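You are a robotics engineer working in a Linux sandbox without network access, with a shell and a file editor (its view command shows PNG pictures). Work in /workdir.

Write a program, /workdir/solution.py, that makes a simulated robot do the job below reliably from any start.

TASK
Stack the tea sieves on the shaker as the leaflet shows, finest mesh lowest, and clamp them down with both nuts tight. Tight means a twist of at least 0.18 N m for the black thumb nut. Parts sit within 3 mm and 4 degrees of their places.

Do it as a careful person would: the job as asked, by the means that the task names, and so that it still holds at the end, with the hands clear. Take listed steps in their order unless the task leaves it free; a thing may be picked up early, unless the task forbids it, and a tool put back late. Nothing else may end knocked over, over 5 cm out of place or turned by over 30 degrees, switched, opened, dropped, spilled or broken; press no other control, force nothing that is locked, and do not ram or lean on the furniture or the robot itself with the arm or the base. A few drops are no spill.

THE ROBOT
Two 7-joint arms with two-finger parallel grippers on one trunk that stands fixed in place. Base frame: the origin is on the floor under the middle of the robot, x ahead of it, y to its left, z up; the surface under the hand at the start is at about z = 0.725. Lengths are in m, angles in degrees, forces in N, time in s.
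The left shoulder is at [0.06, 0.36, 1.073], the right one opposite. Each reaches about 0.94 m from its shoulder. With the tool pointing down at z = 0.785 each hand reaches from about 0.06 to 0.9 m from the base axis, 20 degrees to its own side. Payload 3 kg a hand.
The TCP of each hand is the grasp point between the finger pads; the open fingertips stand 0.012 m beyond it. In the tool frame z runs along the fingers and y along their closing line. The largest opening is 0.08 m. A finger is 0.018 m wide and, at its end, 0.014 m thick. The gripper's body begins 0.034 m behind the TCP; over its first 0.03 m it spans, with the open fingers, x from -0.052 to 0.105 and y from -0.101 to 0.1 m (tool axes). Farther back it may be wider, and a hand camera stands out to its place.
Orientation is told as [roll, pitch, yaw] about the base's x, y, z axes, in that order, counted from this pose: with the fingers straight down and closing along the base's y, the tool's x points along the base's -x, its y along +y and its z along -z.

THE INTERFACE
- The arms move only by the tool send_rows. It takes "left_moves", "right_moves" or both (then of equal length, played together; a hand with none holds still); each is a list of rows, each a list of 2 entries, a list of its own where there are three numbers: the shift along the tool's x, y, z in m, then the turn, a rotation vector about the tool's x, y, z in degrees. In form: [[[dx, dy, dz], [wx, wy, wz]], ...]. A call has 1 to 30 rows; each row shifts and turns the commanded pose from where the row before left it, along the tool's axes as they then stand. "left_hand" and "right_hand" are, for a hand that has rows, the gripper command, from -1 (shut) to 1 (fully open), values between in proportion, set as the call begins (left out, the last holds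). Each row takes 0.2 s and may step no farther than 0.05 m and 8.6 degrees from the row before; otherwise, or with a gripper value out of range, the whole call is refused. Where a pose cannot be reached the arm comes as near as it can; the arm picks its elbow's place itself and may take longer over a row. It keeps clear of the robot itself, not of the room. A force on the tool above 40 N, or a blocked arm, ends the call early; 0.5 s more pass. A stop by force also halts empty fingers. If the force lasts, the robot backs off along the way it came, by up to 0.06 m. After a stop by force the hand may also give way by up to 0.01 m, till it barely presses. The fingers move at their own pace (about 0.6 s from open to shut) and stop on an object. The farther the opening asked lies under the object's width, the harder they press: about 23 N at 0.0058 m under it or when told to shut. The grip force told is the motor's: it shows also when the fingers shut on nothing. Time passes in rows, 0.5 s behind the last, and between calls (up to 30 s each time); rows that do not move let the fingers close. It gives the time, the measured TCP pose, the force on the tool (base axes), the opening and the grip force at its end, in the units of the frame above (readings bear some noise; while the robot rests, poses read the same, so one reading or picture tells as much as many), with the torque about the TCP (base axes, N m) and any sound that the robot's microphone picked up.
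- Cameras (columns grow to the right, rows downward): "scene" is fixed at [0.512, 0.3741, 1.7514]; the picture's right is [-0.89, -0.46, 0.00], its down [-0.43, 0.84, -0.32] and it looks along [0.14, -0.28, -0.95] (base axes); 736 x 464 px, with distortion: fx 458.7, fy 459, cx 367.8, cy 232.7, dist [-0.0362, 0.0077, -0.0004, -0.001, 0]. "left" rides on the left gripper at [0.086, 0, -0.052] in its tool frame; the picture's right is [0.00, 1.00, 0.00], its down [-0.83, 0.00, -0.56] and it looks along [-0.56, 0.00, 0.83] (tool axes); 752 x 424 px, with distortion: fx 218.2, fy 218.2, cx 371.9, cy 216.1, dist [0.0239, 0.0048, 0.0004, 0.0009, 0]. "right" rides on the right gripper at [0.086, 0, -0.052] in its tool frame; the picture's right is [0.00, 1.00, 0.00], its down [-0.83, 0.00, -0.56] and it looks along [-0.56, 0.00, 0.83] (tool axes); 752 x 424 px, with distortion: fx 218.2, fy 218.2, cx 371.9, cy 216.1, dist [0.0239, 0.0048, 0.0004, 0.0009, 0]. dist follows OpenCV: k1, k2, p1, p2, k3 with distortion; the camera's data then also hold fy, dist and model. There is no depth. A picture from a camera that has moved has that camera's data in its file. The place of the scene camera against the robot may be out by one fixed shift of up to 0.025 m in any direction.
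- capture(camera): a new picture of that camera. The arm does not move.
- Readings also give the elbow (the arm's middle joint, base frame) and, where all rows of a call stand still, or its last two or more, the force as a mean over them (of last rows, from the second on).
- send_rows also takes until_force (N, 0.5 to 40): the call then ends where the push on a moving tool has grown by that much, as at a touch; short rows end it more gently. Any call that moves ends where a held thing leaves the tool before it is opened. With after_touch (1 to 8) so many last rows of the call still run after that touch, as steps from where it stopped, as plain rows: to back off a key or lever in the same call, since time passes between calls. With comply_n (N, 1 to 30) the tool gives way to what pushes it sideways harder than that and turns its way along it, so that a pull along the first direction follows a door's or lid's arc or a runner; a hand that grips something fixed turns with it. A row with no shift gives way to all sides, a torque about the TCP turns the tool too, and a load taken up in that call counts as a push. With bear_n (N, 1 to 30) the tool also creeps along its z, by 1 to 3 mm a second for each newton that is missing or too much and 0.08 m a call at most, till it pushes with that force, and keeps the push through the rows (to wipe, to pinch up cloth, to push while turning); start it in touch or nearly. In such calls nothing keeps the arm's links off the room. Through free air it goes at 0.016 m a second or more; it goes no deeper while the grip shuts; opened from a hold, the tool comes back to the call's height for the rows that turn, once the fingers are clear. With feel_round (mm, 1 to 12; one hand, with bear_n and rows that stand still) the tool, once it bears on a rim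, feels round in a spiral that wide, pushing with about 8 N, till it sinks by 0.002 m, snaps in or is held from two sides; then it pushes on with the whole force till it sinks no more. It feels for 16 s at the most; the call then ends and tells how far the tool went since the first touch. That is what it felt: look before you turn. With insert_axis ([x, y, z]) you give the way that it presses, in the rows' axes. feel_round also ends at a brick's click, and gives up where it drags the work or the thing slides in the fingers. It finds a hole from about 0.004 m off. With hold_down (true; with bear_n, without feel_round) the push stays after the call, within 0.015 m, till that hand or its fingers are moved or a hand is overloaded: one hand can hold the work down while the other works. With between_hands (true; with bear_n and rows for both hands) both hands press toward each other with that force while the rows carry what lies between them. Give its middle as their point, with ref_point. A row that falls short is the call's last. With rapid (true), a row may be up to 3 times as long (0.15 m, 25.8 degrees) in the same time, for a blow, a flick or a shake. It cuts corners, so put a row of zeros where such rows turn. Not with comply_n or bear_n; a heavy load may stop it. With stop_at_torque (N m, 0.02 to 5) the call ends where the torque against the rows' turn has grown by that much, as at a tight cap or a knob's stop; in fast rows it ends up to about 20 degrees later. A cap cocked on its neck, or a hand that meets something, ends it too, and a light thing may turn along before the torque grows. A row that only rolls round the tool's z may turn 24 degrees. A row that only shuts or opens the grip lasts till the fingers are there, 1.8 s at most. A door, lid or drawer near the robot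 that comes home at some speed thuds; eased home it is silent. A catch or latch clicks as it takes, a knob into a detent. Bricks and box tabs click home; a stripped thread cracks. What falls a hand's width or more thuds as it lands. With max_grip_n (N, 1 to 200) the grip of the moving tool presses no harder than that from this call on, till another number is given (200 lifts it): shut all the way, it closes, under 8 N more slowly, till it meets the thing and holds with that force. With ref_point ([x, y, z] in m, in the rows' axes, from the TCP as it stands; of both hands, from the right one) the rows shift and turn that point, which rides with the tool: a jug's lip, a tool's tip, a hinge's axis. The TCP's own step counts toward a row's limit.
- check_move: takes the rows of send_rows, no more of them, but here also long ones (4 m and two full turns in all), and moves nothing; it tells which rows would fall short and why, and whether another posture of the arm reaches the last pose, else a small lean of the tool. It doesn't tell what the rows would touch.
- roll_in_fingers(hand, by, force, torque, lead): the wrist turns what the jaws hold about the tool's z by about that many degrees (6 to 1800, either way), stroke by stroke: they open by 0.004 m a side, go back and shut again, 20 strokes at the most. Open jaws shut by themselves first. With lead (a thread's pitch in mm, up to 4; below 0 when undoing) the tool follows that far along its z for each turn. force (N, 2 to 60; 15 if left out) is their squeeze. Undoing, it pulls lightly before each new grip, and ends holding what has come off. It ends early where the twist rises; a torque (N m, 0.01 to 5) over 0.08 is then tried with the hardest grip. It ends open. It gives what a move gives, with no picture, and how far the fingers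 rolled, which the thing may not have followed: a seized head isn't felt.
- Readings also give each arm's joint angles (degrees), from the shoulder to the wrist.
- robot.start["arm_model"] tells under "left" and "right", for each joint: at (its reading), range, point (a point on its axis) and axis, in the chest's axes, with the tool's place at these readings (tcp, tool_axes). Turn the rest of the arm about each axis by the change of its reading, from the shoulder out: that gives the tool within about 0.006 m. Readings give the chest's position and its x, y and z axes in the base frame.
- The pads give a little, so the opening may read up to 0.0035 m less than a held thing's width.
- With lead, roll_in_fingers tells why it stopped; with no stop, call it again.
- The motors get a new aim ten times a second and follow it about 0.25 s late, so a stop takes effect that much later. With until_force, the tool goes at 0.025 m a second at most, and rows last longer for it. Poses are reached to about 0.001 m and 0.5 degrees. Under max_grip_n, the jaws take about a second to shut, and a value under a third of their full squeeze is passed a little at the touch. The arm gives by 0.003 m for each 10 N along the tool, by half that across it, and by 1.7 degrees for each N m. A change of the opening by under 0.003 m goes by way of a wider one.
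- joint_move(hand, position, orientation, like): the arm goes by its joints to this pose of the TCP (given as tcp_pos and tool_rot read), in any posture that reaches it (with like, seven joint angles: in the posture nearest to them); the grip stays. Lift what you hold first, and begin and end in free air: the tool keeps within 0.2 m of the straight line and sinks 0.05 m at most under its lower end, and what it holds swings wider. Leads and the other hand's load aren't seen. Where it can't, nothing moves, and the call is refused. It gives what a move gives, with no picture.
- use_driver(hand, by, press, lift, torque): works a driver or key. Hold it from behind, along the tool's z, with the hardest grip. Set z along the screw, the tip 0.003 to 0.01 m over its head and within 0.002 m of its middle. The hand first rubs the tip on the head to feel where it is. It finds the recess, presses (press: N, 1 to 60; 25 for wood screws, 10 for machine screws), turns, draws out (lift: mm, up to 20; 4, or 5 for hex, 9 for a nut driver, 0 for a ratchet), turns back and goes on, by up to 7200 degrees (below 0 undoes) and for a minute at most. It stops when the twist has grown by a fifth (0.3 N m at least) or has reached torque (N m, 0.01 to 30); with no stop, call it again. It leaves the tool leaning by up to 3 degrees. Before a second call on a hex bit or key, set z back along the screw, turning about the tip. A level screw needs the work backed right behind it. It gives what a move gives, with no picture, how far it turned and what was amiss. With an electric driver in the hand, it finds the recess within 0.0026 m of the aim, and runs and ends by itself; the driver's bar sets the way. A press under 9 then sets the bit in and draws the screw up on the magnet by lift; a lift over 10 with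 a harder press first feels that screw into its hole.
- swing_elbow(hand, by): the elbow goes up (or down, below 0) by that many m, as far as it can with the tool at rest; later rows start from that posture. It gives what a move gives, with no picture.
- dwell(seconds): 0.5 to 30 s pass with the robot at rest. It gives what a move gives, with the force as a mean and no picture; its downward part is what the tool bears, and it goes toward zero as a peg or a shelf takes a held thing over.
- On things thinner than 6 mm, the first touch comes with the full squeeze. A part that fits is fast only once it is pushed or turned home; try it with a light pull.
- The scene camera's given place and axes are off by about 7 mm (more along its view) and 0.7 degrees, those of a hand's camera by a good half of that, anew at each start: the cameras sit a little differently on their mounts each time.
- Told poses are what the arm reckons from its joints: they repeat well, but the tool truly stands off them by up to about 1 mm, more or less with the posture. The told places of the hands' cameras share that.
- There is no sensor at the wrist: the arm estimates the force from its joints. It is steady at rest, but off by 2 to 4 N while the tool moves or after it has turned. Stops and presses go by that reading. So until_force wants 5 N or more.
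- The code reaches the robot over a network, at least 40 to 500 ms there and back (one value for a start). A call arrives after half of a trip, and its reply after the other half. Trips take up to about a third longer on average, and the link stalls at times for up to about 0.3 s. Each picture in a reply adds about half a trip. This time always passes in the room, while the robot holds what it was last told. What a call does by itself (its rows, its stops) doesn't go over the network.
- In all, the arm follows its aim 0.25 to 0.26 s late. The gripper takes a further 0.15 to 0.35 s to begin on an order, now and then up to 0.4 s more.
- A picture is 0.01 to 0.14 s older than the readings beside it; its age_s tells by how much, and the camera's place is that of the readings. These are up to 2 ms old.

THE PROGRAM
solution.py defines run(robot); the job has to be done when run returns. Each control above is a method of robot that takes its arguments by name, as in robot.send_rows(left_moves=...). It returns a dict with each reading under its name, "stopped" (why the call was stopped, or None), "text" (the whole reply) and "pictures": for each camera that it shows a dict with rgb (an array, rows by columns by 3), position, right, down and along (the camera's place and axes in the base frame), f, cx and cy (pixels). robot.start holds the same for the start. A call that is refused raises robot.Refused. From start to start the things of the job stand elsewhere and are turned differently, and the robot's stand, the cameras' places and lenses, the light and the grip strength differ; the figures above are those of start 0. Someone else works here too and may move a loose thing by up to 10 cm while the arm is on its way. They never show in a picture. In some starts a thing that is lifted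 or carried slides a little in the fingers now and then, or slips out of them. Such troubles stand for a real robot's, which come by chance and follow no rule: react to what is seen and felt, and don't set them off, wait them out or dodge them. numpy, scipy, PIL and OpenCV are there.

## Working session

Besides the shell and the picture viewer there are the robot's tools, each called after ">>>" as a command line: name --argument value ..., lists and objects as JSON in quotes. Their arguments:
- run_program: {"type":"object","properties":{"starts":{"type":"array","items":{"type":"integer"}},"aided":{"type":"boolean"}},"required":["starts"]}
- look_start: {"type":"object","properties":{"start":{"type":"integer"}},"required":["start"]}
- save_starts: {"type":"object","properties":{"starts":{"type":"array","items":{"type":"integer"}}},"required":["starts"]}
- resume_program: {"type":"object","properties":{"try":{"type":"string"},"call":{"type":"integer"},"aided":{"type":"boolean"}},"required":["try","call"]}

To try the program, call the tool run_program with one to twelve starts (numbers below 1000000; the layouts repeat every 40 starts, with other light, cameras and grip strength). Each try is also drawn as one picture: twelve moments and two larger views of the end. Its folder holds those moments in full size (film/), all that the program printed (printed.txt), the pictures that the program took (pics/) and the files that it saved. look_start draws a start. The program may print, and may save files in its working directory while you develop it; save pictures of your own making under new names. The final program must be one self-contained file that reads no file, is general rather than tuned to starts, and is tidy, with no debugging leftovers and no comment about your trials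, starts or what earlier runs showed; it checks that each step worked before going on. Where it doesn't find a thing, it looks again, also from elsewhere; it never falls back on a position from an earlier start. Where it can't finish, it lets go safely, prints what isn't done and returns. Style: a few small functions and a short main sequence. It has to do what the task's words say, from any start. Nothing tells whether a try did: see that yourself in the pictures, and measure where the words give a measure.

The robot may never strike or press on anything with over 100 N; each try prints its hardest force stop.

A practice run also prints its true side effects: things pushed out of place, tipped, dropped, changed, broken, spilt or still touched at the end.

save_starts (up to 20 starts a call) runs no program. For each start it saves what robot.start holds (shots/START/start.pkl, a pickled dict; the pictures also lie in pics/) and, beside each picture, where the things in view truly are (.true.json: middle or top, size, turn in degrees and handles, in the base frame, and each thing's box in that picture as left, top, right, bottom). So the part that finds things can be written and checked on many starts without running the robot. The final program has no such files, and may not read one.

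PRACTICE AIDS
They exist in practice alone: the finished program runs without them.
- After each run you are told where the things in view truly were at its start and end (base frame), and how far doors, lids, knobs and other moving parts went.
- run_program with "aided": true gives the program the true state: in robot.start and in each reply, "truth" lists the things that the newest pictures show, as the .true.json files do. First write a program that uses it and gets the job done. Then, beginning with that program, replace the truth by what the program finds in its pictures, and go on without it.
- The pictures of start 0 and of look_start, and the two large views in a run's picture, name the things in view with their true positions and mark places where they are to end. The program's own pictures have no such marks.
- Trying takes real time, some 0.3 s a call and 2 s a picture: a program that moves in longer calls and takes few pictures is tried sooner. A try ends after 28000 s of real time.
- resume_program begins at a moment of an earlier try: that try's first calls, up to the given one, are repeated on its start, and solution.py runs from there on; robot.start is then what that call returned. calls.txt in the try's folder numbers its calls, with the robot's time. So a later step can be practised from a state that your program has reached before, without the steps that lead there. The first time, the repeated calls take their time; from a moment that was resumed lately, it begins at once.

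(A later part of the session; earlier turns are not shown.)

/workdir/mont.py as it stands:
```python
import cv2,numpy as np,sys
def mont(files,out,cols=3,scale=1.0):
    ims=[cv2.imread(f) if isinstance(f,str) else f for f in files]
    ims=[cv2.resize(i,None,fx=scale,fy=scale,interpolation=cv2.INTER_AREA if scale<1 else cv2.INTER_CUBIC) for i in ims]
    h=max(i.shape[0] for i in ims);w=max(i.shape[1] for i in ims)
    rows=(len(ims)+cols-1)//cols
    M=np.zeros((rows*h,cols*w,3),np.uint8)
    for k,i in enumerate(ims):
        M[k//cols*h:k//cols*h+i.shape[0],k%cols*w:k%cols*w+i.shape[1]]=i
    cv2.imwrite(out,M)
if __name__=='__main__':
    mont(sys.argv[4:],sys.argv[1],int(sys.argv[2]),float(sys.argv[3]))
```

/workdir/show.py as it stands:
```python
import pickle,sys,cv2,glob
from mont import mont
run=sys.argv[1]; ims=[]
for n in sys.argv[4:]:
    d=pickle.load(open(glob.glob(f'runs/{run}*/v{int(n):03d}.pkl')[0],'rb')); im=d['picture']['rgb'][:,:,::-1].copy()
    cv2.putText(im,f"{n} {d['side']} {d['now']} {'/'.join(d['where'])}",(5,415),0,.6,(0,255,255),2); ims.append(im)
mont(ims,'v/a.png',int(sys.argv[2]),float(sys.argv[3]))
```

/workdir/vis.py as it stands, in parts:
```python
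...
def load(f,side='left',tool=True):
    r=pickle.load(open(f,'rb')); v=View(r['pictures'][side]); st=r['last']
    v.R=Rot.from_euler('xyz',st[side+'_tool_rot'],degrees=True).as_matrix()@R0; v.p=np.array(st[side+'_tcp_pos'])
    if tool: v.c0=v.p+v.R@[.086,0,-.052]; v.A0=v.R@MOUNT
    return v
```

>>> run_program --starts '[0,5,26,29]' --aided true

```text
start 0: the program ran to its end; ended at 731 s after 438 calls; force stops 0; side effects: none; picture: runs/020_start0/film.png
truly, at the start (base frame, m): sieve pan middle [0.687, -0.216, 0.752], turned 82.0 degrees; blue sieve middle [0.849, -0.267, 0.752], turned 4.0 degrees; green sieve middle [0.856, 0.322, 0.752], turned 149.0 degrees; yellow sieve middle [0.694, 0.242, 0.752], turned 78.0 degrees; red sieve middle [0.824, -0.129, 0.752], turned -177.0 degrees; sieve lid middle [0.61, -0.064, 0.747], turned 85.0 degrees; clamp bar middle [0.636, 0.088, 0.738], turned -47.0 degrees; black thumb nut middle [0.62, 0.461, 0.733], turned -18.0 degrees; black thumb nut middle [0.586, 0.287, 0.734], turned 27.0 degrees; sieve set board middle [0.75, 0.04, 0.729], turned -90.0 degrees; shaker base middle [0.8, 0.04, 0.854], turned -90.0 degrees; folded teal t-shirt middle [0.774, -0.519, 0.754], turned -89.0 degrees; folded teal t-shirt middle [0.791, -0.514, 0.734], turned -91.0 degrees
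truly, at the end (base frame, m): sieve pan middle [0.8, 0.039, 0.788], turned 110.0 degrees; blue sieve middle [0.8, 0.04, 0.818], turned 29.0 degrees; green sieve middle [0.8, 0.04, 0.848], turned 160.0 degrees; yellow sieve middle [0.801, 0.039, 0.878], turned 60.0 degrees; red sieve middle [0.801, 0.04, 0.908], turned -172.0 degrees; sieve lid middle [0.8, 0.04, 0.933], turned 100.0 degrees; clamp bar middle [0.801, 0.04, 0.953], turned -90.0 degrees; black thumb nut middle [0.8, 0.116, 0.966], turned -11.0 degrees; black thumb nut middle [0.8, -0.036, 0.965], turned -49.0 degrees
, 1.006]
[179 t250 r401] lower True off [ 0.6324  0.1998 -0.9013] F [0.9 0.3 0.4] cpu 0.0
[182 t252 r406] near clamp bar shift [0.4 0.8 0.9] tilt true 0 guess 0.1 [0.801, 0.041, 0.953]
[182 t252 r406] == seat left nut
[186 t258 r413] near left nut shift [0. 0. 0.] tilt true 0 guess 0.0 [0.62, 0.461, 0.733]
[191 t263 r420] near left nut shift [-0.5  0.3  0.6] tilt true 0 guess 0.4 [0.619, 0.461, 0.768]
[191 t263 r420] pick left nut l c0.5 t10/10 goal [0.8   0.116 0.965] opening 0.0309 cpu 0.1
[193 t267 r427] near left nut shift [-0.1 -0.6 -0.8] tilt true 0 guess 0.1 [0.798, 0.116, 1.008]
[195 t270 r432] lower True off [-0.4208 -0.6036  0.1009] F [ 1.7 -1.   1.5] cpu 0.0
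[198 t272 r436] near left nut shift [ 0.4  0.6 -0.1] tilt true 0 guess 0.1 [0.8, 0.116, 0.973]
[198 t272 r436] == run_down left nut
[198 t272 r436] stroke_plan left nut left lean 0 sweep 280 cpu 0.0
[240 t357 r608] == seat right nut
[244 t369 r620] near right nut shift [0. 0. 0.] tilt true 0 guess 0.2 [0.646, 0.16, 0.741]
[249 t374 r628] near right nut shift [-0.5 -0.2  0.3] tilt true 0 guess 0.4 [0.646, 0.159, 0.776]
[249 t374 r628] pick right nut r c1.1 t15/15 goal [ 0.8   -0.036  0.965] opening 0.0309 cpu 0.1
[252 t379 r635] near right nut shift [0.8 0.6 0.2] tilt true 1 guess 0.1 [0.801, -0.036, 1.008]
[255 t382 r643] lower True off [0.2129 0.1989 0.4021] F [ 0.2 -0.3  0. ] cpu 0.0
[258 t385 r648] near right nut shift [-0.2 -0.2 -0.4] tilt true 0 guess 0.1 [0.8, -0.036, 0.973]
[258 t385 r648] == run_down right nut
[258 t385 r648] stroke_plan right nut right lean 20 sweep 130 cpu 0.0
[346 t580 r1140] == tighten right nut
[346 t580 r1140] stroke_plan right nut right lean 20 sweep 130 cpu 0.0
[378 t636 r1302] slips False [300, 300, 300, 300, 300, 300, 300, 300, 300, 300] cpu 0.0
[392 t656 r1366] slips True [302, 306, 313, 313, 307, 302, 302, 311, 315, 309] cpu 0.0
[394 t658 r1372] == tighten left nut
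[394 t658 r1372] stroke_plan left nut left lean 0 sweep 280 cpu 0.0
[415 t694 r1495] slips True [315, 315, 308, 302, 309, 315, 315, 307, 302, 311] cpu 0.0
[417 t696 r1500] == tighten right nut
[417 t696 r1500] stroke_plan right nut right lean 20 sweep 130 cpu 0.0
[418 t698 r1502]   elbow left [ 0.024  0.051 -0.03 ] -> [ 0.011  0.028 -0.008] [0.8  0.12 1.01]
[420 t704 r1510]   elbow right [-0.01  -0.195 -0.038] -> [-0.014 -0.058 -0.003] [ 0.34 -0.45  1.22]
[435 t723 r1575] slips True [307, 302, 308, 313, 312, 304, 303, 311, 315, 309] cpu 0.0
Done: the sieves are stacked and both nuts are tight.

start 5: the program ran to its end; ended at 605 s after 381 calls; force stops 0; side effects: none; picture: runs/020_start5/film.png
truly, at the start (base frame, m): sieve pan middle [0.423, -0.071, 0.752], turned 1.0 degrees; blue sieve middle [0.62, -0.07, 0.752], turned -90.0 degrees; green sieve middle [0.674, 0.613, 0.749], turned -169.0 degrees; yellow sieve middle [0.526, 0.596, 0.752], turned -14.0 degrees; red sieve middle [0.62, 0.06, 0.752], turned -90.0 degrees; sieve lid middle [0.475, 0.065, 0.747], turned -90.0 degrees; clamp bar middle [0.421, 0.258, 0.738], turned 71.0 degrees; black thumb nut middle [0.628, 0.455, 0.741], turned -101.0 degrees; black thumb nut middle [0.707, 0.278, 0.737], turned 102.0 degrees; shaker base middle [0.6, 0.24, 0.854], turned -90.0 degrees; sieve set board middle [0.55, 0.24, 0.729], turned -90.0 degrees; folded teal t-shirt middle [0.574, -0.319, 0.754], turned -89.0 degrees; folded teal t-shirt middle [0.591, -0.314, 0.734], turned -91.0 degrees
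truly, at the end (base frame, m): sieve pan middle [0.6, 0.239, 0.788], turned 29.0 degrees; blue sieve middle [0.601, 0.239, 0.818], turned -70.0 degrees; green sieve middle [0.601, 0.239, 0.848], turned 138.0 degrees; yellow sieve middle [0.601, 0.239, 0.878], turned -62.0 degrees; red sieve middle [0.601, 0.239, 0.908], turned -101.0 degrees; sieve lid middle [0.6, 0.239, 0.933], turned -61.0 degrees; clamp bar middle [0.601, 0.24, 0.953], turned 89.0 degrees; black thumb nut middle [0.601, 0.316, 0.966], turned -100.0 degrees; black thumb nut middle [0.599, 0.164, 0.965], turned 155.0 degrees
g 0.0278 cpu 0.1
[173 t243 r401] near clamp bar shift [-0.3 -0.3 -0.8] tilt true 0 guess 0.3 [0.601, 0.241, 1.005]
[176 t248 r411] lower True off [ 0.186  -0.1523 -0.3007] F [0.8 2.2 2.1] cpu 0.0
[179 t250 r416] near clamp bar shift [-0.2  1.2  0.3] tilt true 0 guess 0.1 [0.6, 0.241, 0.953]
[179 t250 r416] == seat left nut
[184 t256 r425] near left nut shift [0. 0. 0.] tilt true 0 guess 0.0 [0.628, 0.455, 0.741]
[189 t262 r432] near left nut shift [ 0.2 -0.1  1.1] tilt true 2 guess 0.1 [0.628, 0.455, 0.777]
[189 t262 r432] pick left nut l c0.7 t15/15 goal [0.6   0.316 0.965] opening 0.0304 cpu 0.2
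[193 t267 r440] near left nut shift [ 0.3 -0.2 -0.9] tilt true 2 guess 0.2 [0.601, 0.316, 1.007]
[195 t270 r445] lower True off [-0.0329 -0.4148  0.3922] F [-1.1 -0.4  0.9] cpu 0.0
[198 t272 r450] near left nut shift [ 0.   0.4 -0.4] tilt true 0 guess 0.2 [0.6, 0.316, 0.973]
[198 t272 r450] == run_down left nut
[198 t272 r450] stroke_plan left nut left lean 0 sweep 280 cpu 0.0
[237 t362 r627] == seat right nut
[240 t368 r634] near right nut shift [0. 0. 0.] tilt true 0 guess 0.3 [0.465, 0.199, 0.741]
[245 t373 r644] near right nut shift [-0.  -1.4 -0.2] tilt true 2 guess 0.4 [0.465, 0.198, 0.776]
[245 t373 r644] pick right nut l c-0.0 t0/0 goal [0.6   0.164 0.965] opening 0.0309 cpu 0.2
[246 t375 r646]   elbow left [ 0.02   0.055 -0.004] -> [ 0.003  0.006 -0.   ] [0.46 0.2  0.78]
[249 t379 r652] near right nut shift [-0.4  0.1  0.5] tilt true 3 guess 0.1 [0.599, 0.163, 1.009]
[251 t382 r656] lower True off [-0.1089  0.0072  0.7001] F [ 0.6 -0.1  0.5] cpu 0.0
[254 t384 r661] near right nut shift [ 0.1 -0.  -0.7] tilt true 0 guess 0.2 [0.6, 0.164, 0.973]
[254 t384 r661] == run_down right nut
[254 t384 r661] stroke_plan right nut left lean 0 sweep 270 cpu 0.0
[300 t481 r914] == tighten right nut
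[300 t481 r914] stroke_plan right nut left lean 0 sweep 270 cpu 0.1
[321 t511 r1015] slips False [299, 299, 299, 299, 299, 299, 299, 299, 299, 299] cpu 0.0
[336 t530 r1079] slips True [301, 302, 310, 312, 307, 300, 306, 311, 311, 304] cpu 0.0
[338 t532 r1085] == tighten left nut
[338 t532 r1085] stroke_plan left nut left lean 0 sweep 280 cpu 0.0
[359 t571 r1208] slips True [311, 307, 300, 306, 312, 311, 304, 301, 309, 312] cpu 0.0
[361 t573 r1213] == tighten right nut
[361 t573 r1213] stroke_plan right nut left lean 0 sweep 270 cpu 0.0
[378 t598 r1289] slips True [301, 301, 310, 312, 307, 300, 305, 311, 311, 304] cpu 0.0
Done: the sieves are stacked and both nuts are tight.

start 26: the program ran to its end; ended at 374 s after 182 calls; force stops 0; side effects: none; picture: runs/020_start26/film.png
truly, at the start (base frame, m): sieve pan middle [0.525, -0.12, 0.752], turned -90.0 degrees; blue sieve middle [0.67, -0.12, 0.752], turned -90.0 degrees; green sieve middle [0.739, 0.531, 0.75], turned 130.0 degrees; yellow sieve middle [0.482, 0.525, 0.752], turned -26.0 degrees; red sieve middle [0.67, 0.01, 0.752], turned -90.0 degrees; sieve lid middle [0.525, 0.015, 0.747], turned -90.0 degrees; clamp bar middle [0.515, 0.19, 0.738], turned -90.0 degrees; black thumb nut middle [0.416, 0.218, 0.733], turned 25.0 degrees; black thumb nut middle [0.762, 0.139, 0.734], turned 53.0 degrees; sieve set board middle [0.6, 0.19, 0.729], turned -90.0 degrees; shaker base middle [0.65, 0.19, 0.854], turned -90.0 degrees; folded teal t-shirt middle [0.624, -0.369, 0.754], turned -89.0 degrees; folded teal t-shirt middle [0.641, -0.364, 0.734], turned -91.0 degrees
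truly, at the end (base frame, m): 
14] relay_plan right nut l c3.8 t14/10 goal [0.476 0.31  0.733] cpu 2.5
[49 t95 r117]   elbow left [ 0.013  0.058 -0.01 ] -> [ 0.009  0.041 -0.005] [0.76 0.22 0.98]
[52 t100 r126] near right nut shift [0. 0. 0.] tilt true 180 guess 0.0 [0.804, 0.167, 0.733]
right nut: the fingers did not close on it
[69 t132 r161]   elbow right [-0.032  0.041 -0.004] -> [-0.033  0.041 -0.004] [ 0.42 -0.06  0.98]
[72 t138 r167]   elbow right [ 0.06  -0.064 -0.016] -> [ 0.016 -0.018 -0.001] [ 0.5  -0.04  0.99]
[79 t156 r183]   elbow right [-0.014 -0.059 -0.004] -> [-0.014 -0.057 -0.003] [ 0.34 -0.45  1.22]
[87 t174 r202]   elbow left [-0.047 -0.111 -0.023] -> [-0.028 -0.061 -0.007] [0.43 0.19 0.98]
right nut: it is not in sight
[98 t196 r224]   elbow right [-0.07   0.09  -0.021] -> [-0.04   0.051 -0.007] [ 0.43 -0.06  0.98]
[101 t201 r231]   elbow right [ 0.067 -0.071 -0.019] -> [ 0.031 -0.034 -0.004] [ 0.5  -0.04  0.99]
[110 t223 r259]   elbow right [ 0.026 -0.049 -0.009] -> [ 0.017 -0.034 -0.004] [ 0.67 -0.06  0.99]
[113 t229 r265]   elbow right [ 0.026 -0.052 -0.01 ] -> [ 0.018 -0.037 -0.005] [ 0.71 -0.09  0.99]
[115 t234 r268]   elbow left [ 0.019 -0.048 -0.002] -> [ 0.019 -0.048 -0.003] [0.34 0.45 1.22]
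[118 t240 r274]   elbow left [-0.061 -0.15  -0.043] -> [-0.029 -0.066 -0.008] [0.43 0.19 0.98]
right nut: it is not in sight
[129 t262 r301]   elbow right [-0.041  0.052 -0.007] -> [-0.028  0.035 -0.003] [ 0.43 -0.06  0.98]
[132 t267 r308]   elbow right [ 0.05  -0.055 -0.01 ] -> [ 0.037 -0.041 -0.006] [ 0.5  -0.04  0.99]
[141 t288 r337]   elbow right [ 0.029 -0.058 -0.012] -> [ 0.019 -0.04  -0.006] [ 0.67 -0.06  0.99]
[144 t294 r345]   elbow right [ 0.029 -0.058 -0.012] -> [ 0.026 -0.049 -0.009] [ 0.71 -0.09  0.99]
[146 t299 r351]   elbow left [ 0.023 -0.056 -0.004] -> [ 0.022 -0.055 -0.003] [0.34 0.45 1.22]
[149 t304 r358]   elbow left [-0.064 -0.161 -0.049] -> [-0.021 -0.045 -0.003] [0.43 0.19 0.98]
right nut: it is not in sight
[160 t326 r389]   elbow right [-0.075  0.098 -0.025] -> [-0.015  0.019 -0.001] [ 0.43 -0.06  0.98]
[171 t351 r416]   elbow right [ 0.024 -0.048 -0.008] -> [ 0.014 -0.029 -0.003] [ 0.67 -0.06  0.99]
[174 t356 r422]   elbow right [ 0.024 -0.048 -0.008] -> [ 0.017 -0.034 -0.004] [ 0.71 -0.09  0.99]
[178 t366 r431]   elbow left [-0.049 -0.115 -0.024] -> [-0.031 -0.071 -0.009] [0.43 0.19 0.98]
right nut: it is not in sight
Not done (gave up on the right nut): pan, blue sieve, green sieve, yellow sieve, red sieve, lid, clamp bar, left nut, right nut

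start 29: the program ran to its end; ended at 777 s after 422 calls; force stops 0; side effects: none; picture: runs/020_start29/film.png
truly, at the start (base frame, m): sieve pan middle [0.675, -0.42, 0.752], turned -90.0 degrees; blue sieve middle [0.82, -0.42, 0.752], turned -90.0 degrees; green sieve middle [0.892, 0.255, 0.749], turned 19.0 degrees; yellow sieve middle [0.68, 0.243, 0.752], turned -11.0 degrees; red sieve middle [0.82, -0.29, 0.752], turned -90.0 degrees; sieve lid middle [0.603, -0.213, 0.747], turned 46.0 degrees; clamp bar middle [0.763, 0.131, 0.738], turned 7.0 degrees; black thumb nut middle [0.856, 0.05, 0.741], turned 107.0 degrees; black thumb nut middle [0.764, 0.043, 0.741], turned 93.0 degrees; sieve set board middle [0.75, -0.11, 0.729], turned -90.0 degrees
truly, at the end (base frame, m): sieve pan middle [0.801, -0.11, 0.788], turned -67.0 degrees; blue sieve middle [0.801, -0.111, 0.818], turned -60.0 degrees; green sieve middle [0.8, -0.111, 0.848], turned -10.0 degrees; yellow sieve middle [0.801, -0.111, 0.878], turned -50.0 degrees; red sieve middle [0.801, -0.11, 0.908], turned -80.0 degrees; sieve lid middle [0.8, -0.11, 0.933], turned 49.0 degrees; clamp bar middle [0.8, -0.111, 0.953], turned 90.0 degrees; black thumb nut middle [0.8, -0.034, 0.966], turned 99.0 degrees; black thumb nut middle [0.8, -0.186, 0.965], turned 173.0 degrees
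384] pick clamp bar r c4.7 t20/20 goal [ 0.8   -0.11   0.948] opening 0.0275 cpu 0.2
[168 t250 r400] near clamp bar shift [ 0.2  0.2 -0.3] tilt true 0 guess 0.2 [0.802, -0.111, 1.005]
[170 t254 r407] lower True off [ 0.3838 -0.334   0.0045] F [-0.4  0.2  0.2] cpu 0.0
[173 t257 r413] near clamp bar shift [-0.4  0.3 -0.1] tilt true 0 guess 0.2 [0.8, -0.11, 0.953]
[173 t257 r413] == seat left nut
[177 t269 r424] near left nut shift [0. 0. 0.] tilt true 0 guess 0.0 [0.856, 0.05, 0.741]
[182 t275 r434] near left nut shift [ 0.3  0.1 -0.6] tilt true 0 guess 0.0 [0.856, 0.05, 0.775]
[182 t275 r434] pick left nut l c3.7 t30/30 goal [ 0.8   -0.034  0.965] opening 0.0304 cpu 0.1
[185 t280 r442] near left nut shift [-0.6  0.4  0.1] tilt true 0 guess 0.3 [0.8, -0.034, 1.01]
[187 t284 r448] lower True off [-0.2739  0.4448 -0.002 ] F [ 0.9  0.5 -0.2] cpu 0.0
[190 t286 r454] near left nut shift [ 0.3 -0.5  0. ] tilt true 0 guess 0.2 [0.8, -0.034, 0.973]
[190 t286 r454] == run_down left nut
[190 t286 r454] stroke_plan left nut right lean 20 sweep 130 cpu 0.0
[192 t293 r460]   elbow right [-0.015 -0.071 -0.006] -> [-0.004 -0.014  0.   ] [ 0.34 -0.45  1.22]
[280 t504 r918] == seat right nut
[284 t510 r926] near right nut shift [0. 0. 0.] tilt true 0 guess 0.0 [0.764, 0.043, 0.741]
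[289 t516 r935] near right nut shift [ 0.7 -0.3 -0.2] tilt true 1 guess 0.1 [0.764, 0.043, 0.776]
[289 t516 r935] pick right nut r c2.4 t10/10 goal [ 0.8   -0.186  0.965] opening 0.0307 cpu 0.3
[293 t524 r950] near right nut shift [-0.2  0.8  0.5] tilt true 1 guess 0.1 [0.799, -0.186, 1.009]
[295 t528 r957] lower True off [0.3189 0.8101 0.5027] F [-0.7  0.4 -0.5] cpu 0.0
[298 t530 r964] near right nut shift [-0.3 -0.8 -0.5] tilt true 0 guess 0.2 [0.8, -0.186, 0.973]
[298 t530 r964] == run_down right nut
[298 t530 r964] stroke_plan right nut right lean 0 sweep 280 cpu 0.0
[339 t624 r1190] == tighten right nut
[339 t624 r1191] stroke_plan right nut right lean 0 sweep 280 cpu 0.0
[359 t661 r1311] slips True [301, 301, 301, 301, 301, 301, 307, 310, 307, 298] cpu 0.0
[361 t663 r1318] == tighten left nut
[361 t663 r1318] stroke_plan left nut right lean 20 sweep 120 cpu 0.0
[399 t737 r1569] slips True [301, 301, 310, 310, 307, 298, 304, 310, 310, 304] cpu 0.0
[401 t741 r1583] == tighten right nut
[401 t741 r1583] stroke_plan right nut right lean 0 sweep 280 cpu 0.0
[419 t769 r1667] slips True [301, 307, 310, 307, 301, 301, 310, 310, 304, 298] cpu 0.0
Done: the sieves are stacked and both nuts are tight.
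```

```bash
cd /workdir; head -50 runs/020_start26/printed.txt | cut -c1-170; for s in 0 5 29; do echo == $s; grep -E "STOP|TXT|^[a-z]|False" runs/020_start$s/printed.txt | cut -c1-170; done
```

```text
[6 t8 r9] find pan [0.525, -0.12, 0.752] 0
[6 t8 r9] find blue sieve [0.67, -0.12, 0.752] 0
[6 t8 r9] find green sieve [0.739, 0.531, 0.75] 8
[6 t8 r9] find yellow sieve [0.482, 0.525, 0.752] 0
[6 t8 r9] find red sieve [0.67, 0.01, 0.752] 0
[6 t8 r9] find lid [0.525, 0.015, 0.747] 0
[6 t8 r9] find clamp bar [0.515, 0.19, 0.738] 0
[6 t8 r9] find left nut [0.416, 0.218, 0.733] 0
[6 t8 r9] find right nut [0.762, 0.139, 0.734] 9
[12 t19 r20]   elbow left [ 0.014  0.069 -0.007] -> [ 0.008  0.034 -0.003] [0.58 0.26 0.89]
[18 t30 r33]   elbow left [ 0.016  0.062 -0.011] -> [ 0.012  0.046 -0.006] [0.7  0.19 0.92]
[21 t37 r39]   elbow right [-0.014 -0.168 -0.029] -> [-0.014 -0.061 -0.004] [ 0.34 -0.45  1.22]
[24 t44 r47]   elbow right [ 0.05  -0.035 -0.014] -> [ 0.008 -0.007 -0.001] [0.54 0.22 1.  ]
[30 t53 r56]   elbow right [ 0.031 -0.045 -0.011] -> [ 0.021 -0.031 -0.005] [0.68 0.08 1.  ]
[32 t57 r62] find pan [0.525, -0.12, 0.752] 0
[32 t57 r62] find blue sieve [0.67, -0.12, 0.752] 0
[32 t57 r62] find green sieve [0.739, 0.531, 0.75] 8
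[32 t57 r62] find yellow sieve [0.482, 0.525, 0.752] 0
[32 t57 r62] find red sieve [0.67, 0.01, 0.752] 0
[32 t57 r62] find lid [0.525, 0.015, 0.747] 0
[32 t57 r62] find clamp bar [0.515, 0.19, 0.738] 0
[32 t57 r62] find left nut [0.416, 0.218, 0.733] 0
[32 t57 r62] find right nut [0.762, 0.139, 0.734] 9
[32 t57 r62] == lay_ready right nut
[32 t57 r64] relay_plan right nut l c5.3 t19/10 goal [0.476 0.31  0.733] cpu 2.1
[36 t71 r80] near right nut shift [0. 0. 0.] tilt true 9 guess 9.0 [0.762, 0.139, 0.734]
[40 t79 r94]   STOP send_rows stopped in row 3 (left hand): the held thing left the tool; the commanded pose is now the measured one
right nut: it slipped out of the fingers
[43 t83 r100]   elbow left [ 0.01   0.05  -0.011] -> [ 0.007  0.034 -0.005] [0.76 0.15 0.81]
[48 t90 r111] find right nut [0.804, 0.167, 0.733] 180
[48 t90 r114] relay_plan right nut l c3.8 t14/10 goal [0.476 0.31  0.733] cpu 2.5
[49 t95 r117]   elbow left [ 0.013  0.058 -0.01 ] -> [ 0.009  0.041 -0.005] [0.76 0.22 0.98]
[52 t100 r126] near right nut shift [0. 0. 0.] tilt true 180 guess 0.0 [0.804, 0.167, 0.733]
right nut: the fingers did not close on it
[69 t132 r161]   elbow right [-0.032  0.041 -0.004] -> [-0.033  0.041 -0.004] [ 0.42 -0.06  0.98]
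[72 t138 r167]   elbow right [ 0.06  -0.064 -0.016] -> [ 0.016 -0.018 -0.001] [ 0.5  -0.04  0.99]
[79 t156 r183]   elbow right [-0.014 -0.059 -0.004] -> [-0.014 -0.057 -0.003] [ 0.34 -0.45  1.22]
[87 t174 r202]   elbow left [-0.047 -0.111 -0.023] -> [-0.028 -0.061 -0.007] [0.43 0.19 0.98]
right nut: it is not in sight
[98 t196 r224]   elbow right [-0.07   0.09  -0.021] -> [-0.04   0.051 -0.007] [ 0.43 -0.06  0.98]
[101 t201 r231]   elbow right [ 0.067 -0.071 -0.019] -> [ 0.031 -0.034 -0.004] [ 0.5  -0.04  0.99]
[110 t223 r259]   elbow right [ 0.026 -0.049 -0.009] -> [ 0.017 -0.034 -0.004] [ 0.67 -0.06  0.99]
[113 t229 r265]   elbow right [ 0.026 -0.052 -0.01 ] -> [ 0.018 -0.037 -0.005] [ 0.71 -0.09  0.99]
[115 t234 r268]   elbow left [ 0.019 -0.048 -0.002] -> [ 0.019 -0.048 -0.003] [0.34 0.45 1.22]
[118 t240 r274]   elbow left [-0.061 -0.15  -0.043] -> [-0.029 -0.066 -0.008] [0.43 0.19 0.98]
right nut: it is not in sight
[129 t262 r301]   elbow right [-0.041  0.052 -0.007] -> [-0.028  0.035 -0.003] [ 0.43 -0.06  0.98]
[132 t267 r308]   elbow right [ 0.05  -0.055 -0.01 ] -> [ 0.037 -0.041 -0.006] [ 0.5  -0.04  0.99]
[141 t288 r337]   elbow right [ 0.029 -0.058 -0.012] -> [ 0.019 -0.04  -0.006] [ 0.67 -0.06  0.99]
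[144 t294 r345]   elbow right [ 0.029 -0.058 -0.012] -> [ 0.026 -0.049 -0.009] [ 0.71 -0.09  0.99]
== 0
[378 t636 r1302] slips False [300, 300, 300, 300, 300, 300, 300, 300, 300, 300] cpu 0.0
== 5
[321 t511 r1015] slips False [299, 299, 299, 299, 299, 299, 299, 299, 299, 299] cpu 0.0
== 29
pan: it is not where it was
```

View /workdir/runs/020_start26/film.png

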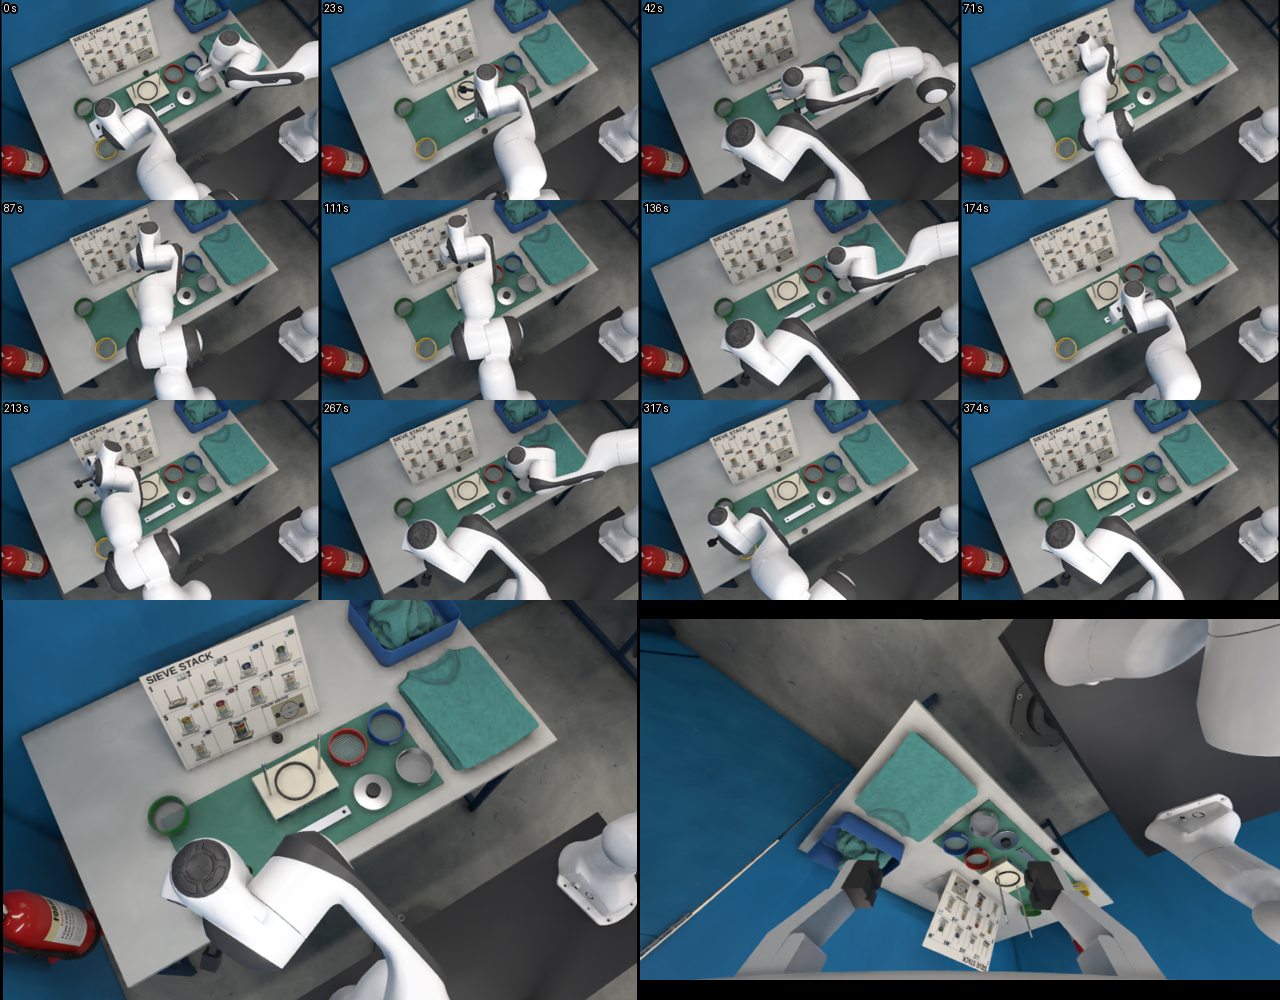

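```bash
cd /workdir; python3 show.py 020_start26 2 1 10 11 12 13 14 15; python3 - <<'EOF'
import pickle,glob,numpy as np
np.set_printoptions(precision=3,suppress=True)
for n in range(9,20):
    d=pickle.load(open(f'/workdir/runs/020_start26/v{n:03d}.pkl','rb'))
    print(n,d['where'],d['tool'][:3,3],d['tool'][:3,2],[(t['centre'],t['tilt']) for t in d['truth'] if 'nut' in t['name']],[(t['centre'],t['yaw']) for t in d['truth'] if 'leaf' in t['name']])
print(d['leaflet'])
EOF
```

```text
9 ['survey', 'views_of'] [0.595 0.175 0.921] [ 0.483  0.129 -0.866] [([0.416, 0.218, 0.733], 0), ([0.762, 0.139, 0.734], 9)] [([0.93, 0.217, 0.858], -93.0)]
10 ['pick'] [0.762 0.143 0.78 ] [-0.244 -0.226 -0.943] [([0.416, 0.218, 0.733], 0), ([0.762, 0.139, 0.734], 9)] [([0.93, 0.217, 0.858], -93.0)]
11 ['search', 'views_of'] [0.685 0.142 0.98 ] [ 0.007  0.004 -1.   ] [([0.416, 0.218, 0.733], 0), ([0.804, 0.167, 0.733], 180)] [([0.93, 0.217, 0.858], -93.0)]
12 ['search', 'views_of'] [0.758 0.216 0.982] [-0.007 -0.009 -1.   ] [([0.416, 0.218, 0.733], 0), ([0.804, 0.167, 0.733], 180)] [([0.93, 0.217, 0.858], -93.0)]
13 ['pick'] [0.803 0.174 0.78 ] [-0.078 -0.223 -0.972] [([0.416, 0.218, 0.733], 0), ([0.804, 0.167, 0.733], 180)] [([0.93, 0.217, 0.858], -93.0)]
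14 ['search', 'views_of'] [0.731 0.167 0.98 ] [ 0.002  0.002 -1.   ] [] []
15 ['search', 'views_of'] [0.804 0.24  0.982] [-0.003  0.002 -1.   ] [] []
16 ['search', 'views_of'] [0.425 0.439 0.98 ] [ 0.003  0.002 -1.   ] [] []
17 ['search', 'views_of'] [0.5   0.514 0.981] [-0.003 -0.002 -1.   ] [] []
18 ['search', 'views_of'] [ 0.424 -0.061  0.979] [-0.007 -0.005 -1.   ] [] []
19 ['search', 'views_of'] [ 0.5   -0.045  0.991] [ 0.006 -0.342 -0.94 ] [] []
[[ 0.818  0.052  0.573  0.93 ]
 [-0.043  0.999 -0.03   0.217]
 [-0.574  0.     0.819  0.858]
 [ 0.     0.     0.     1.   ]]
```

View /workdir/v/a.png

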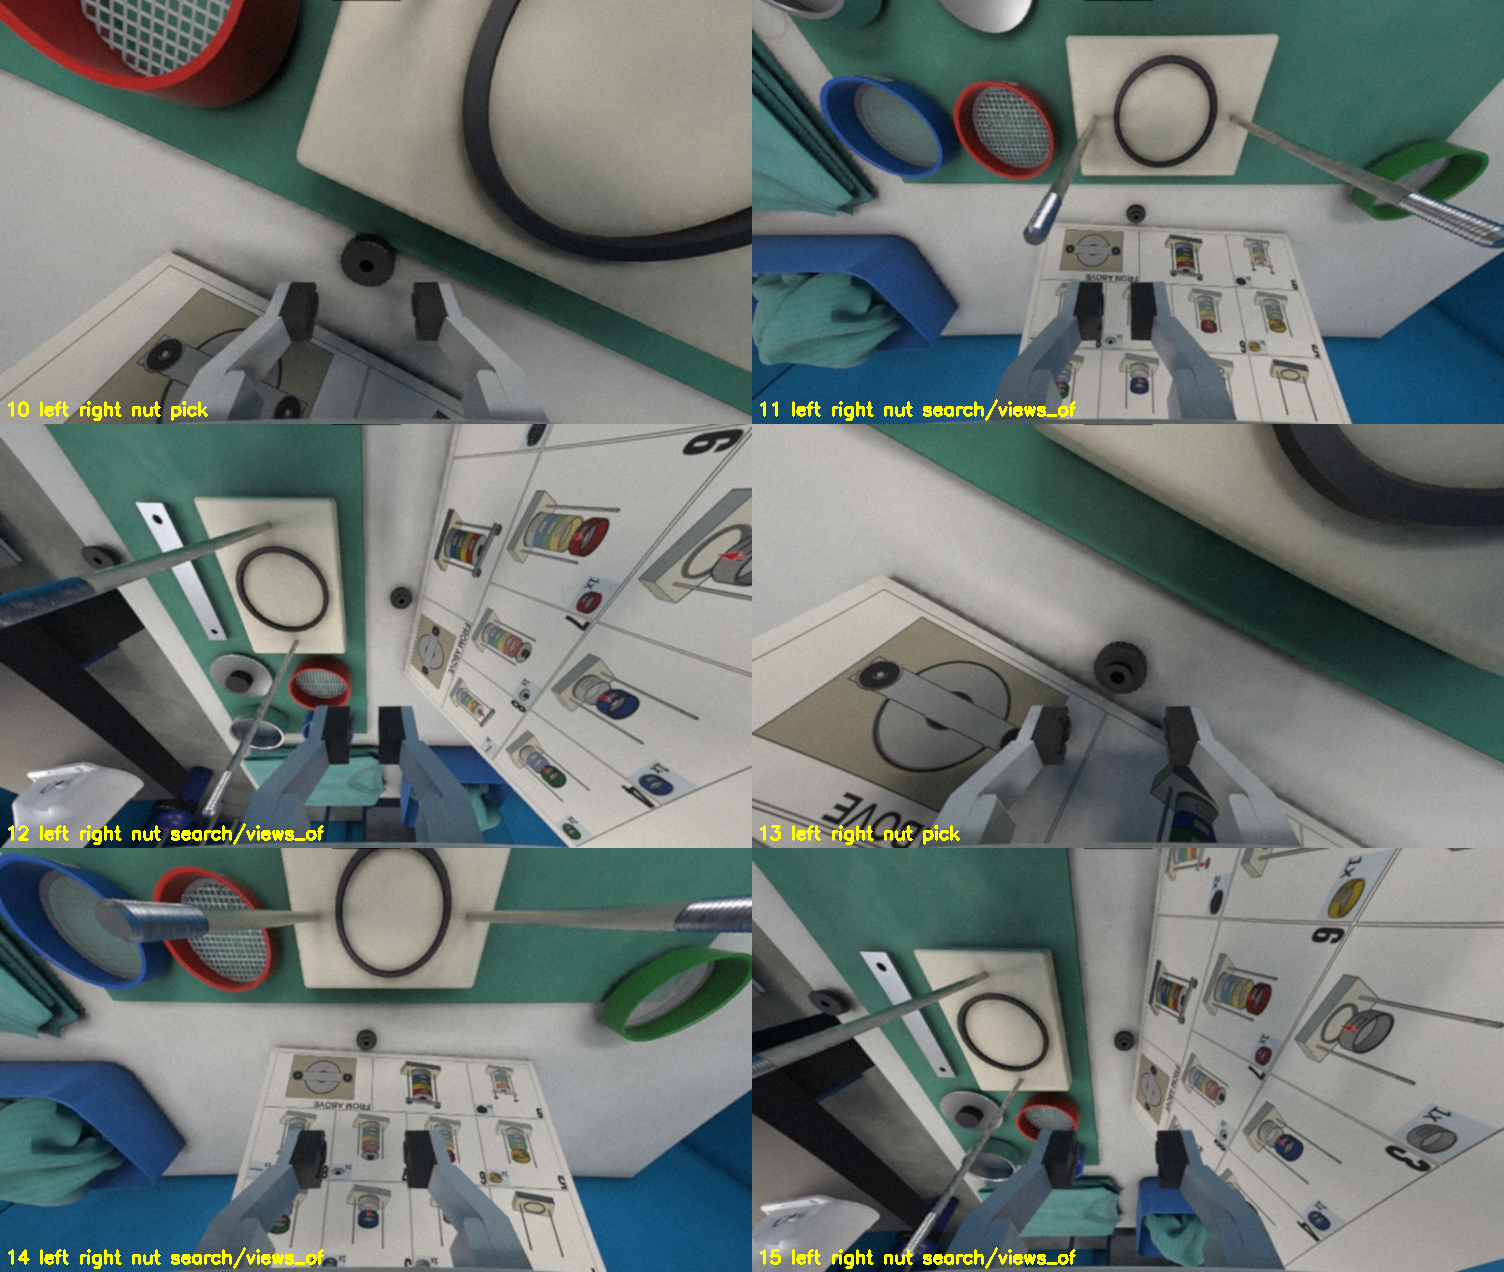

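```bash
cd /workdir; python3 - <<'EOF'
import pickle,glob,numpy as np
for r in ('020_start0',):
  for f in sorted(glob.glob(f'/workdir/runs/{r}/v*.pkl')):
    d=pickle.load(open(f,'rb')); print(f[-7:-4],d['side'][0],d['now'],'/'.join(d['where']),end=' | ')
for r in glob.glob('/workdir/runs/0[12][09]_*'):
  for s in (0,1):
    try: p=pickle.load(open(f'{r}/v00{s}.pkl','rb'))['picture']
    except: continue
    print('\n',r[-10:],{k:v for k,v in p.items() if k in('f','fy','cx','cy','dist','model')},p['rgb'].shape,end='')
EOF
python3 show.py 020_start0 3 0.85 14 15 16 17 18 19 20 21 34 35 36 37
```

```text
000 l None survey/overview | 001 r None survey/overview | 002 l None survey/views_of | 003 l None survey/views_of | 004 l None survey/views_of | 005 l None survey/views_of | 006 r None survey/views_of | 007 r None survey/views_of | 008 r None survey/views_of | 009 r None survey/views_of | 010 l right nut pick | 011 l right nut pick/check_load | 012 l right nut put/check_load | 013 l right nut put | 014 r pan pick | 015 r pan pick/check_load | 016 r pan put/check_load | 017 r pan put | 018 r blue sieve pick | 019 r blue sieve pick/check_load | 020 r blue sieve put/check_load | 021 r blue sieve put | 022 l green sieve pick | 023 l green sieve pick/check_load | 024 l green sieve put/check_load | 025 l green sieve put | 026 l yellow sieve pick | 027 l yellow sieve pick/check_load | 028 l yellow sieve put/check_load | 029 l yellow sieve put | 030 r red sieve pick | 031 r red sieve pick/check_load | 032 r red sieve put/check_load | 033 r red sieve put | 034 l lid pick | 035 l lid pick/check_load | 036 l lid put/check_load | 037 l lid put | 038 l clamp bar pick | 039 l clamp bar pick/check_load | 040 l clamp bar put/check_load | 041 l clamp bar put | 042 l left nut pick | 043 l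 left nut pick/check_load | 044 l left nut put/check_load | 045 l left nut put | 046 l left nut turn_nut | 047 r right nut pick | 048 r right nut pick/check_load | 049 r right nut put/check_load | 050 r right nut put | 051 r right nut turn_nut | 052 r right nut turn_nut | 053 l left nut turn_nut | 054 r right nut turn_nut | 
 020_start5 {'f': 218.2, 'cx': 371.9, 'cy': 216.1, 'fy': 218.2, 'dist': array([0.0239, 0.0048, 0.0004, 0.0009, 0.    ]), 'model': 'radial'} (424, 752, 3)
 020_start5 {'f': 218.2, 'cx': 371.9, 'cy': 216.1, 'fy': 218.2, 'dist': array([0.0239, 0.0048, 0.0004, 0.0009, 0.    ]), 'model': 'radial'} (424, 752, 3)
 019_start1 {'f': 218.2, 'cx': 371.9, 'cy': 216.1, 'fy': 218.2, 'dist': array([0.0239, 0.0048, 0.0004, 0.0009, 0.    ]), 'model': 'radial'} (424, 752, 3)
 019_start1 {'f': 218.2, 'cx': 371.9, 'cy': 216.1, 'fy': 218.2, 'dist': array([0.0239, 0.0048, 0.0004, 0.0009, 0.    ]), 'model': 'radial'} (424, 752, 3)
 20_start26 {'f': 218.2, 'cx': 371.9, 'cy': 216.1, 'fy': 218.2, 'dist': array([0.0239, 0.0048, 0.0004, 0.0009, 0.    ]), 'model': 'radial'} (424, 752, 3)
 20_start26 {'f': 218.2, 'cx': 371.9, 'cy': 216.1, 'fy': 218.2, 'dist': array([0.0239, 0.0048, 0.0004, 0.0009, 0.    ]), 'model': 'radial'} (424, 752, 3)
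 020_start0 {'f': 218.2, 'cx': 371.9, 'cy': 216.1, 'fy': 218.2, 'dist': array([0.0239, 0.0048, 0.0004, 0.0009, 0.    ]), 'model': 'radial'} (424, 752, 3)
 020_start0 {'f': 218.2, 'cx': 371.9, 'cy': 216.1, 'fy': 218.2, 'dist': array([0.0239, 0.0048, 0.0004, 0.0009, 0.    ]), 'model': 'radial'} (424, 752, 3)
 20_start29 {'f': 218.2, 'cx': 371.9, 'cy': 216.1, 'fy': 218.2, 'dist': array([0.0239, 0.0048, 0.0004, 0.0009, 0.    ]), 'model': 'radial'} (424, 752, 3)
 20_start29 {'f': 218.2, 'cx': 371.9, 'cy': 216.1, 'fy': 218.2, 'dist': array([0.0239, 0.0048, 0.0004, 0.0009, 0.    ]), 'model': 'radial'} (424, 752, 3)
```

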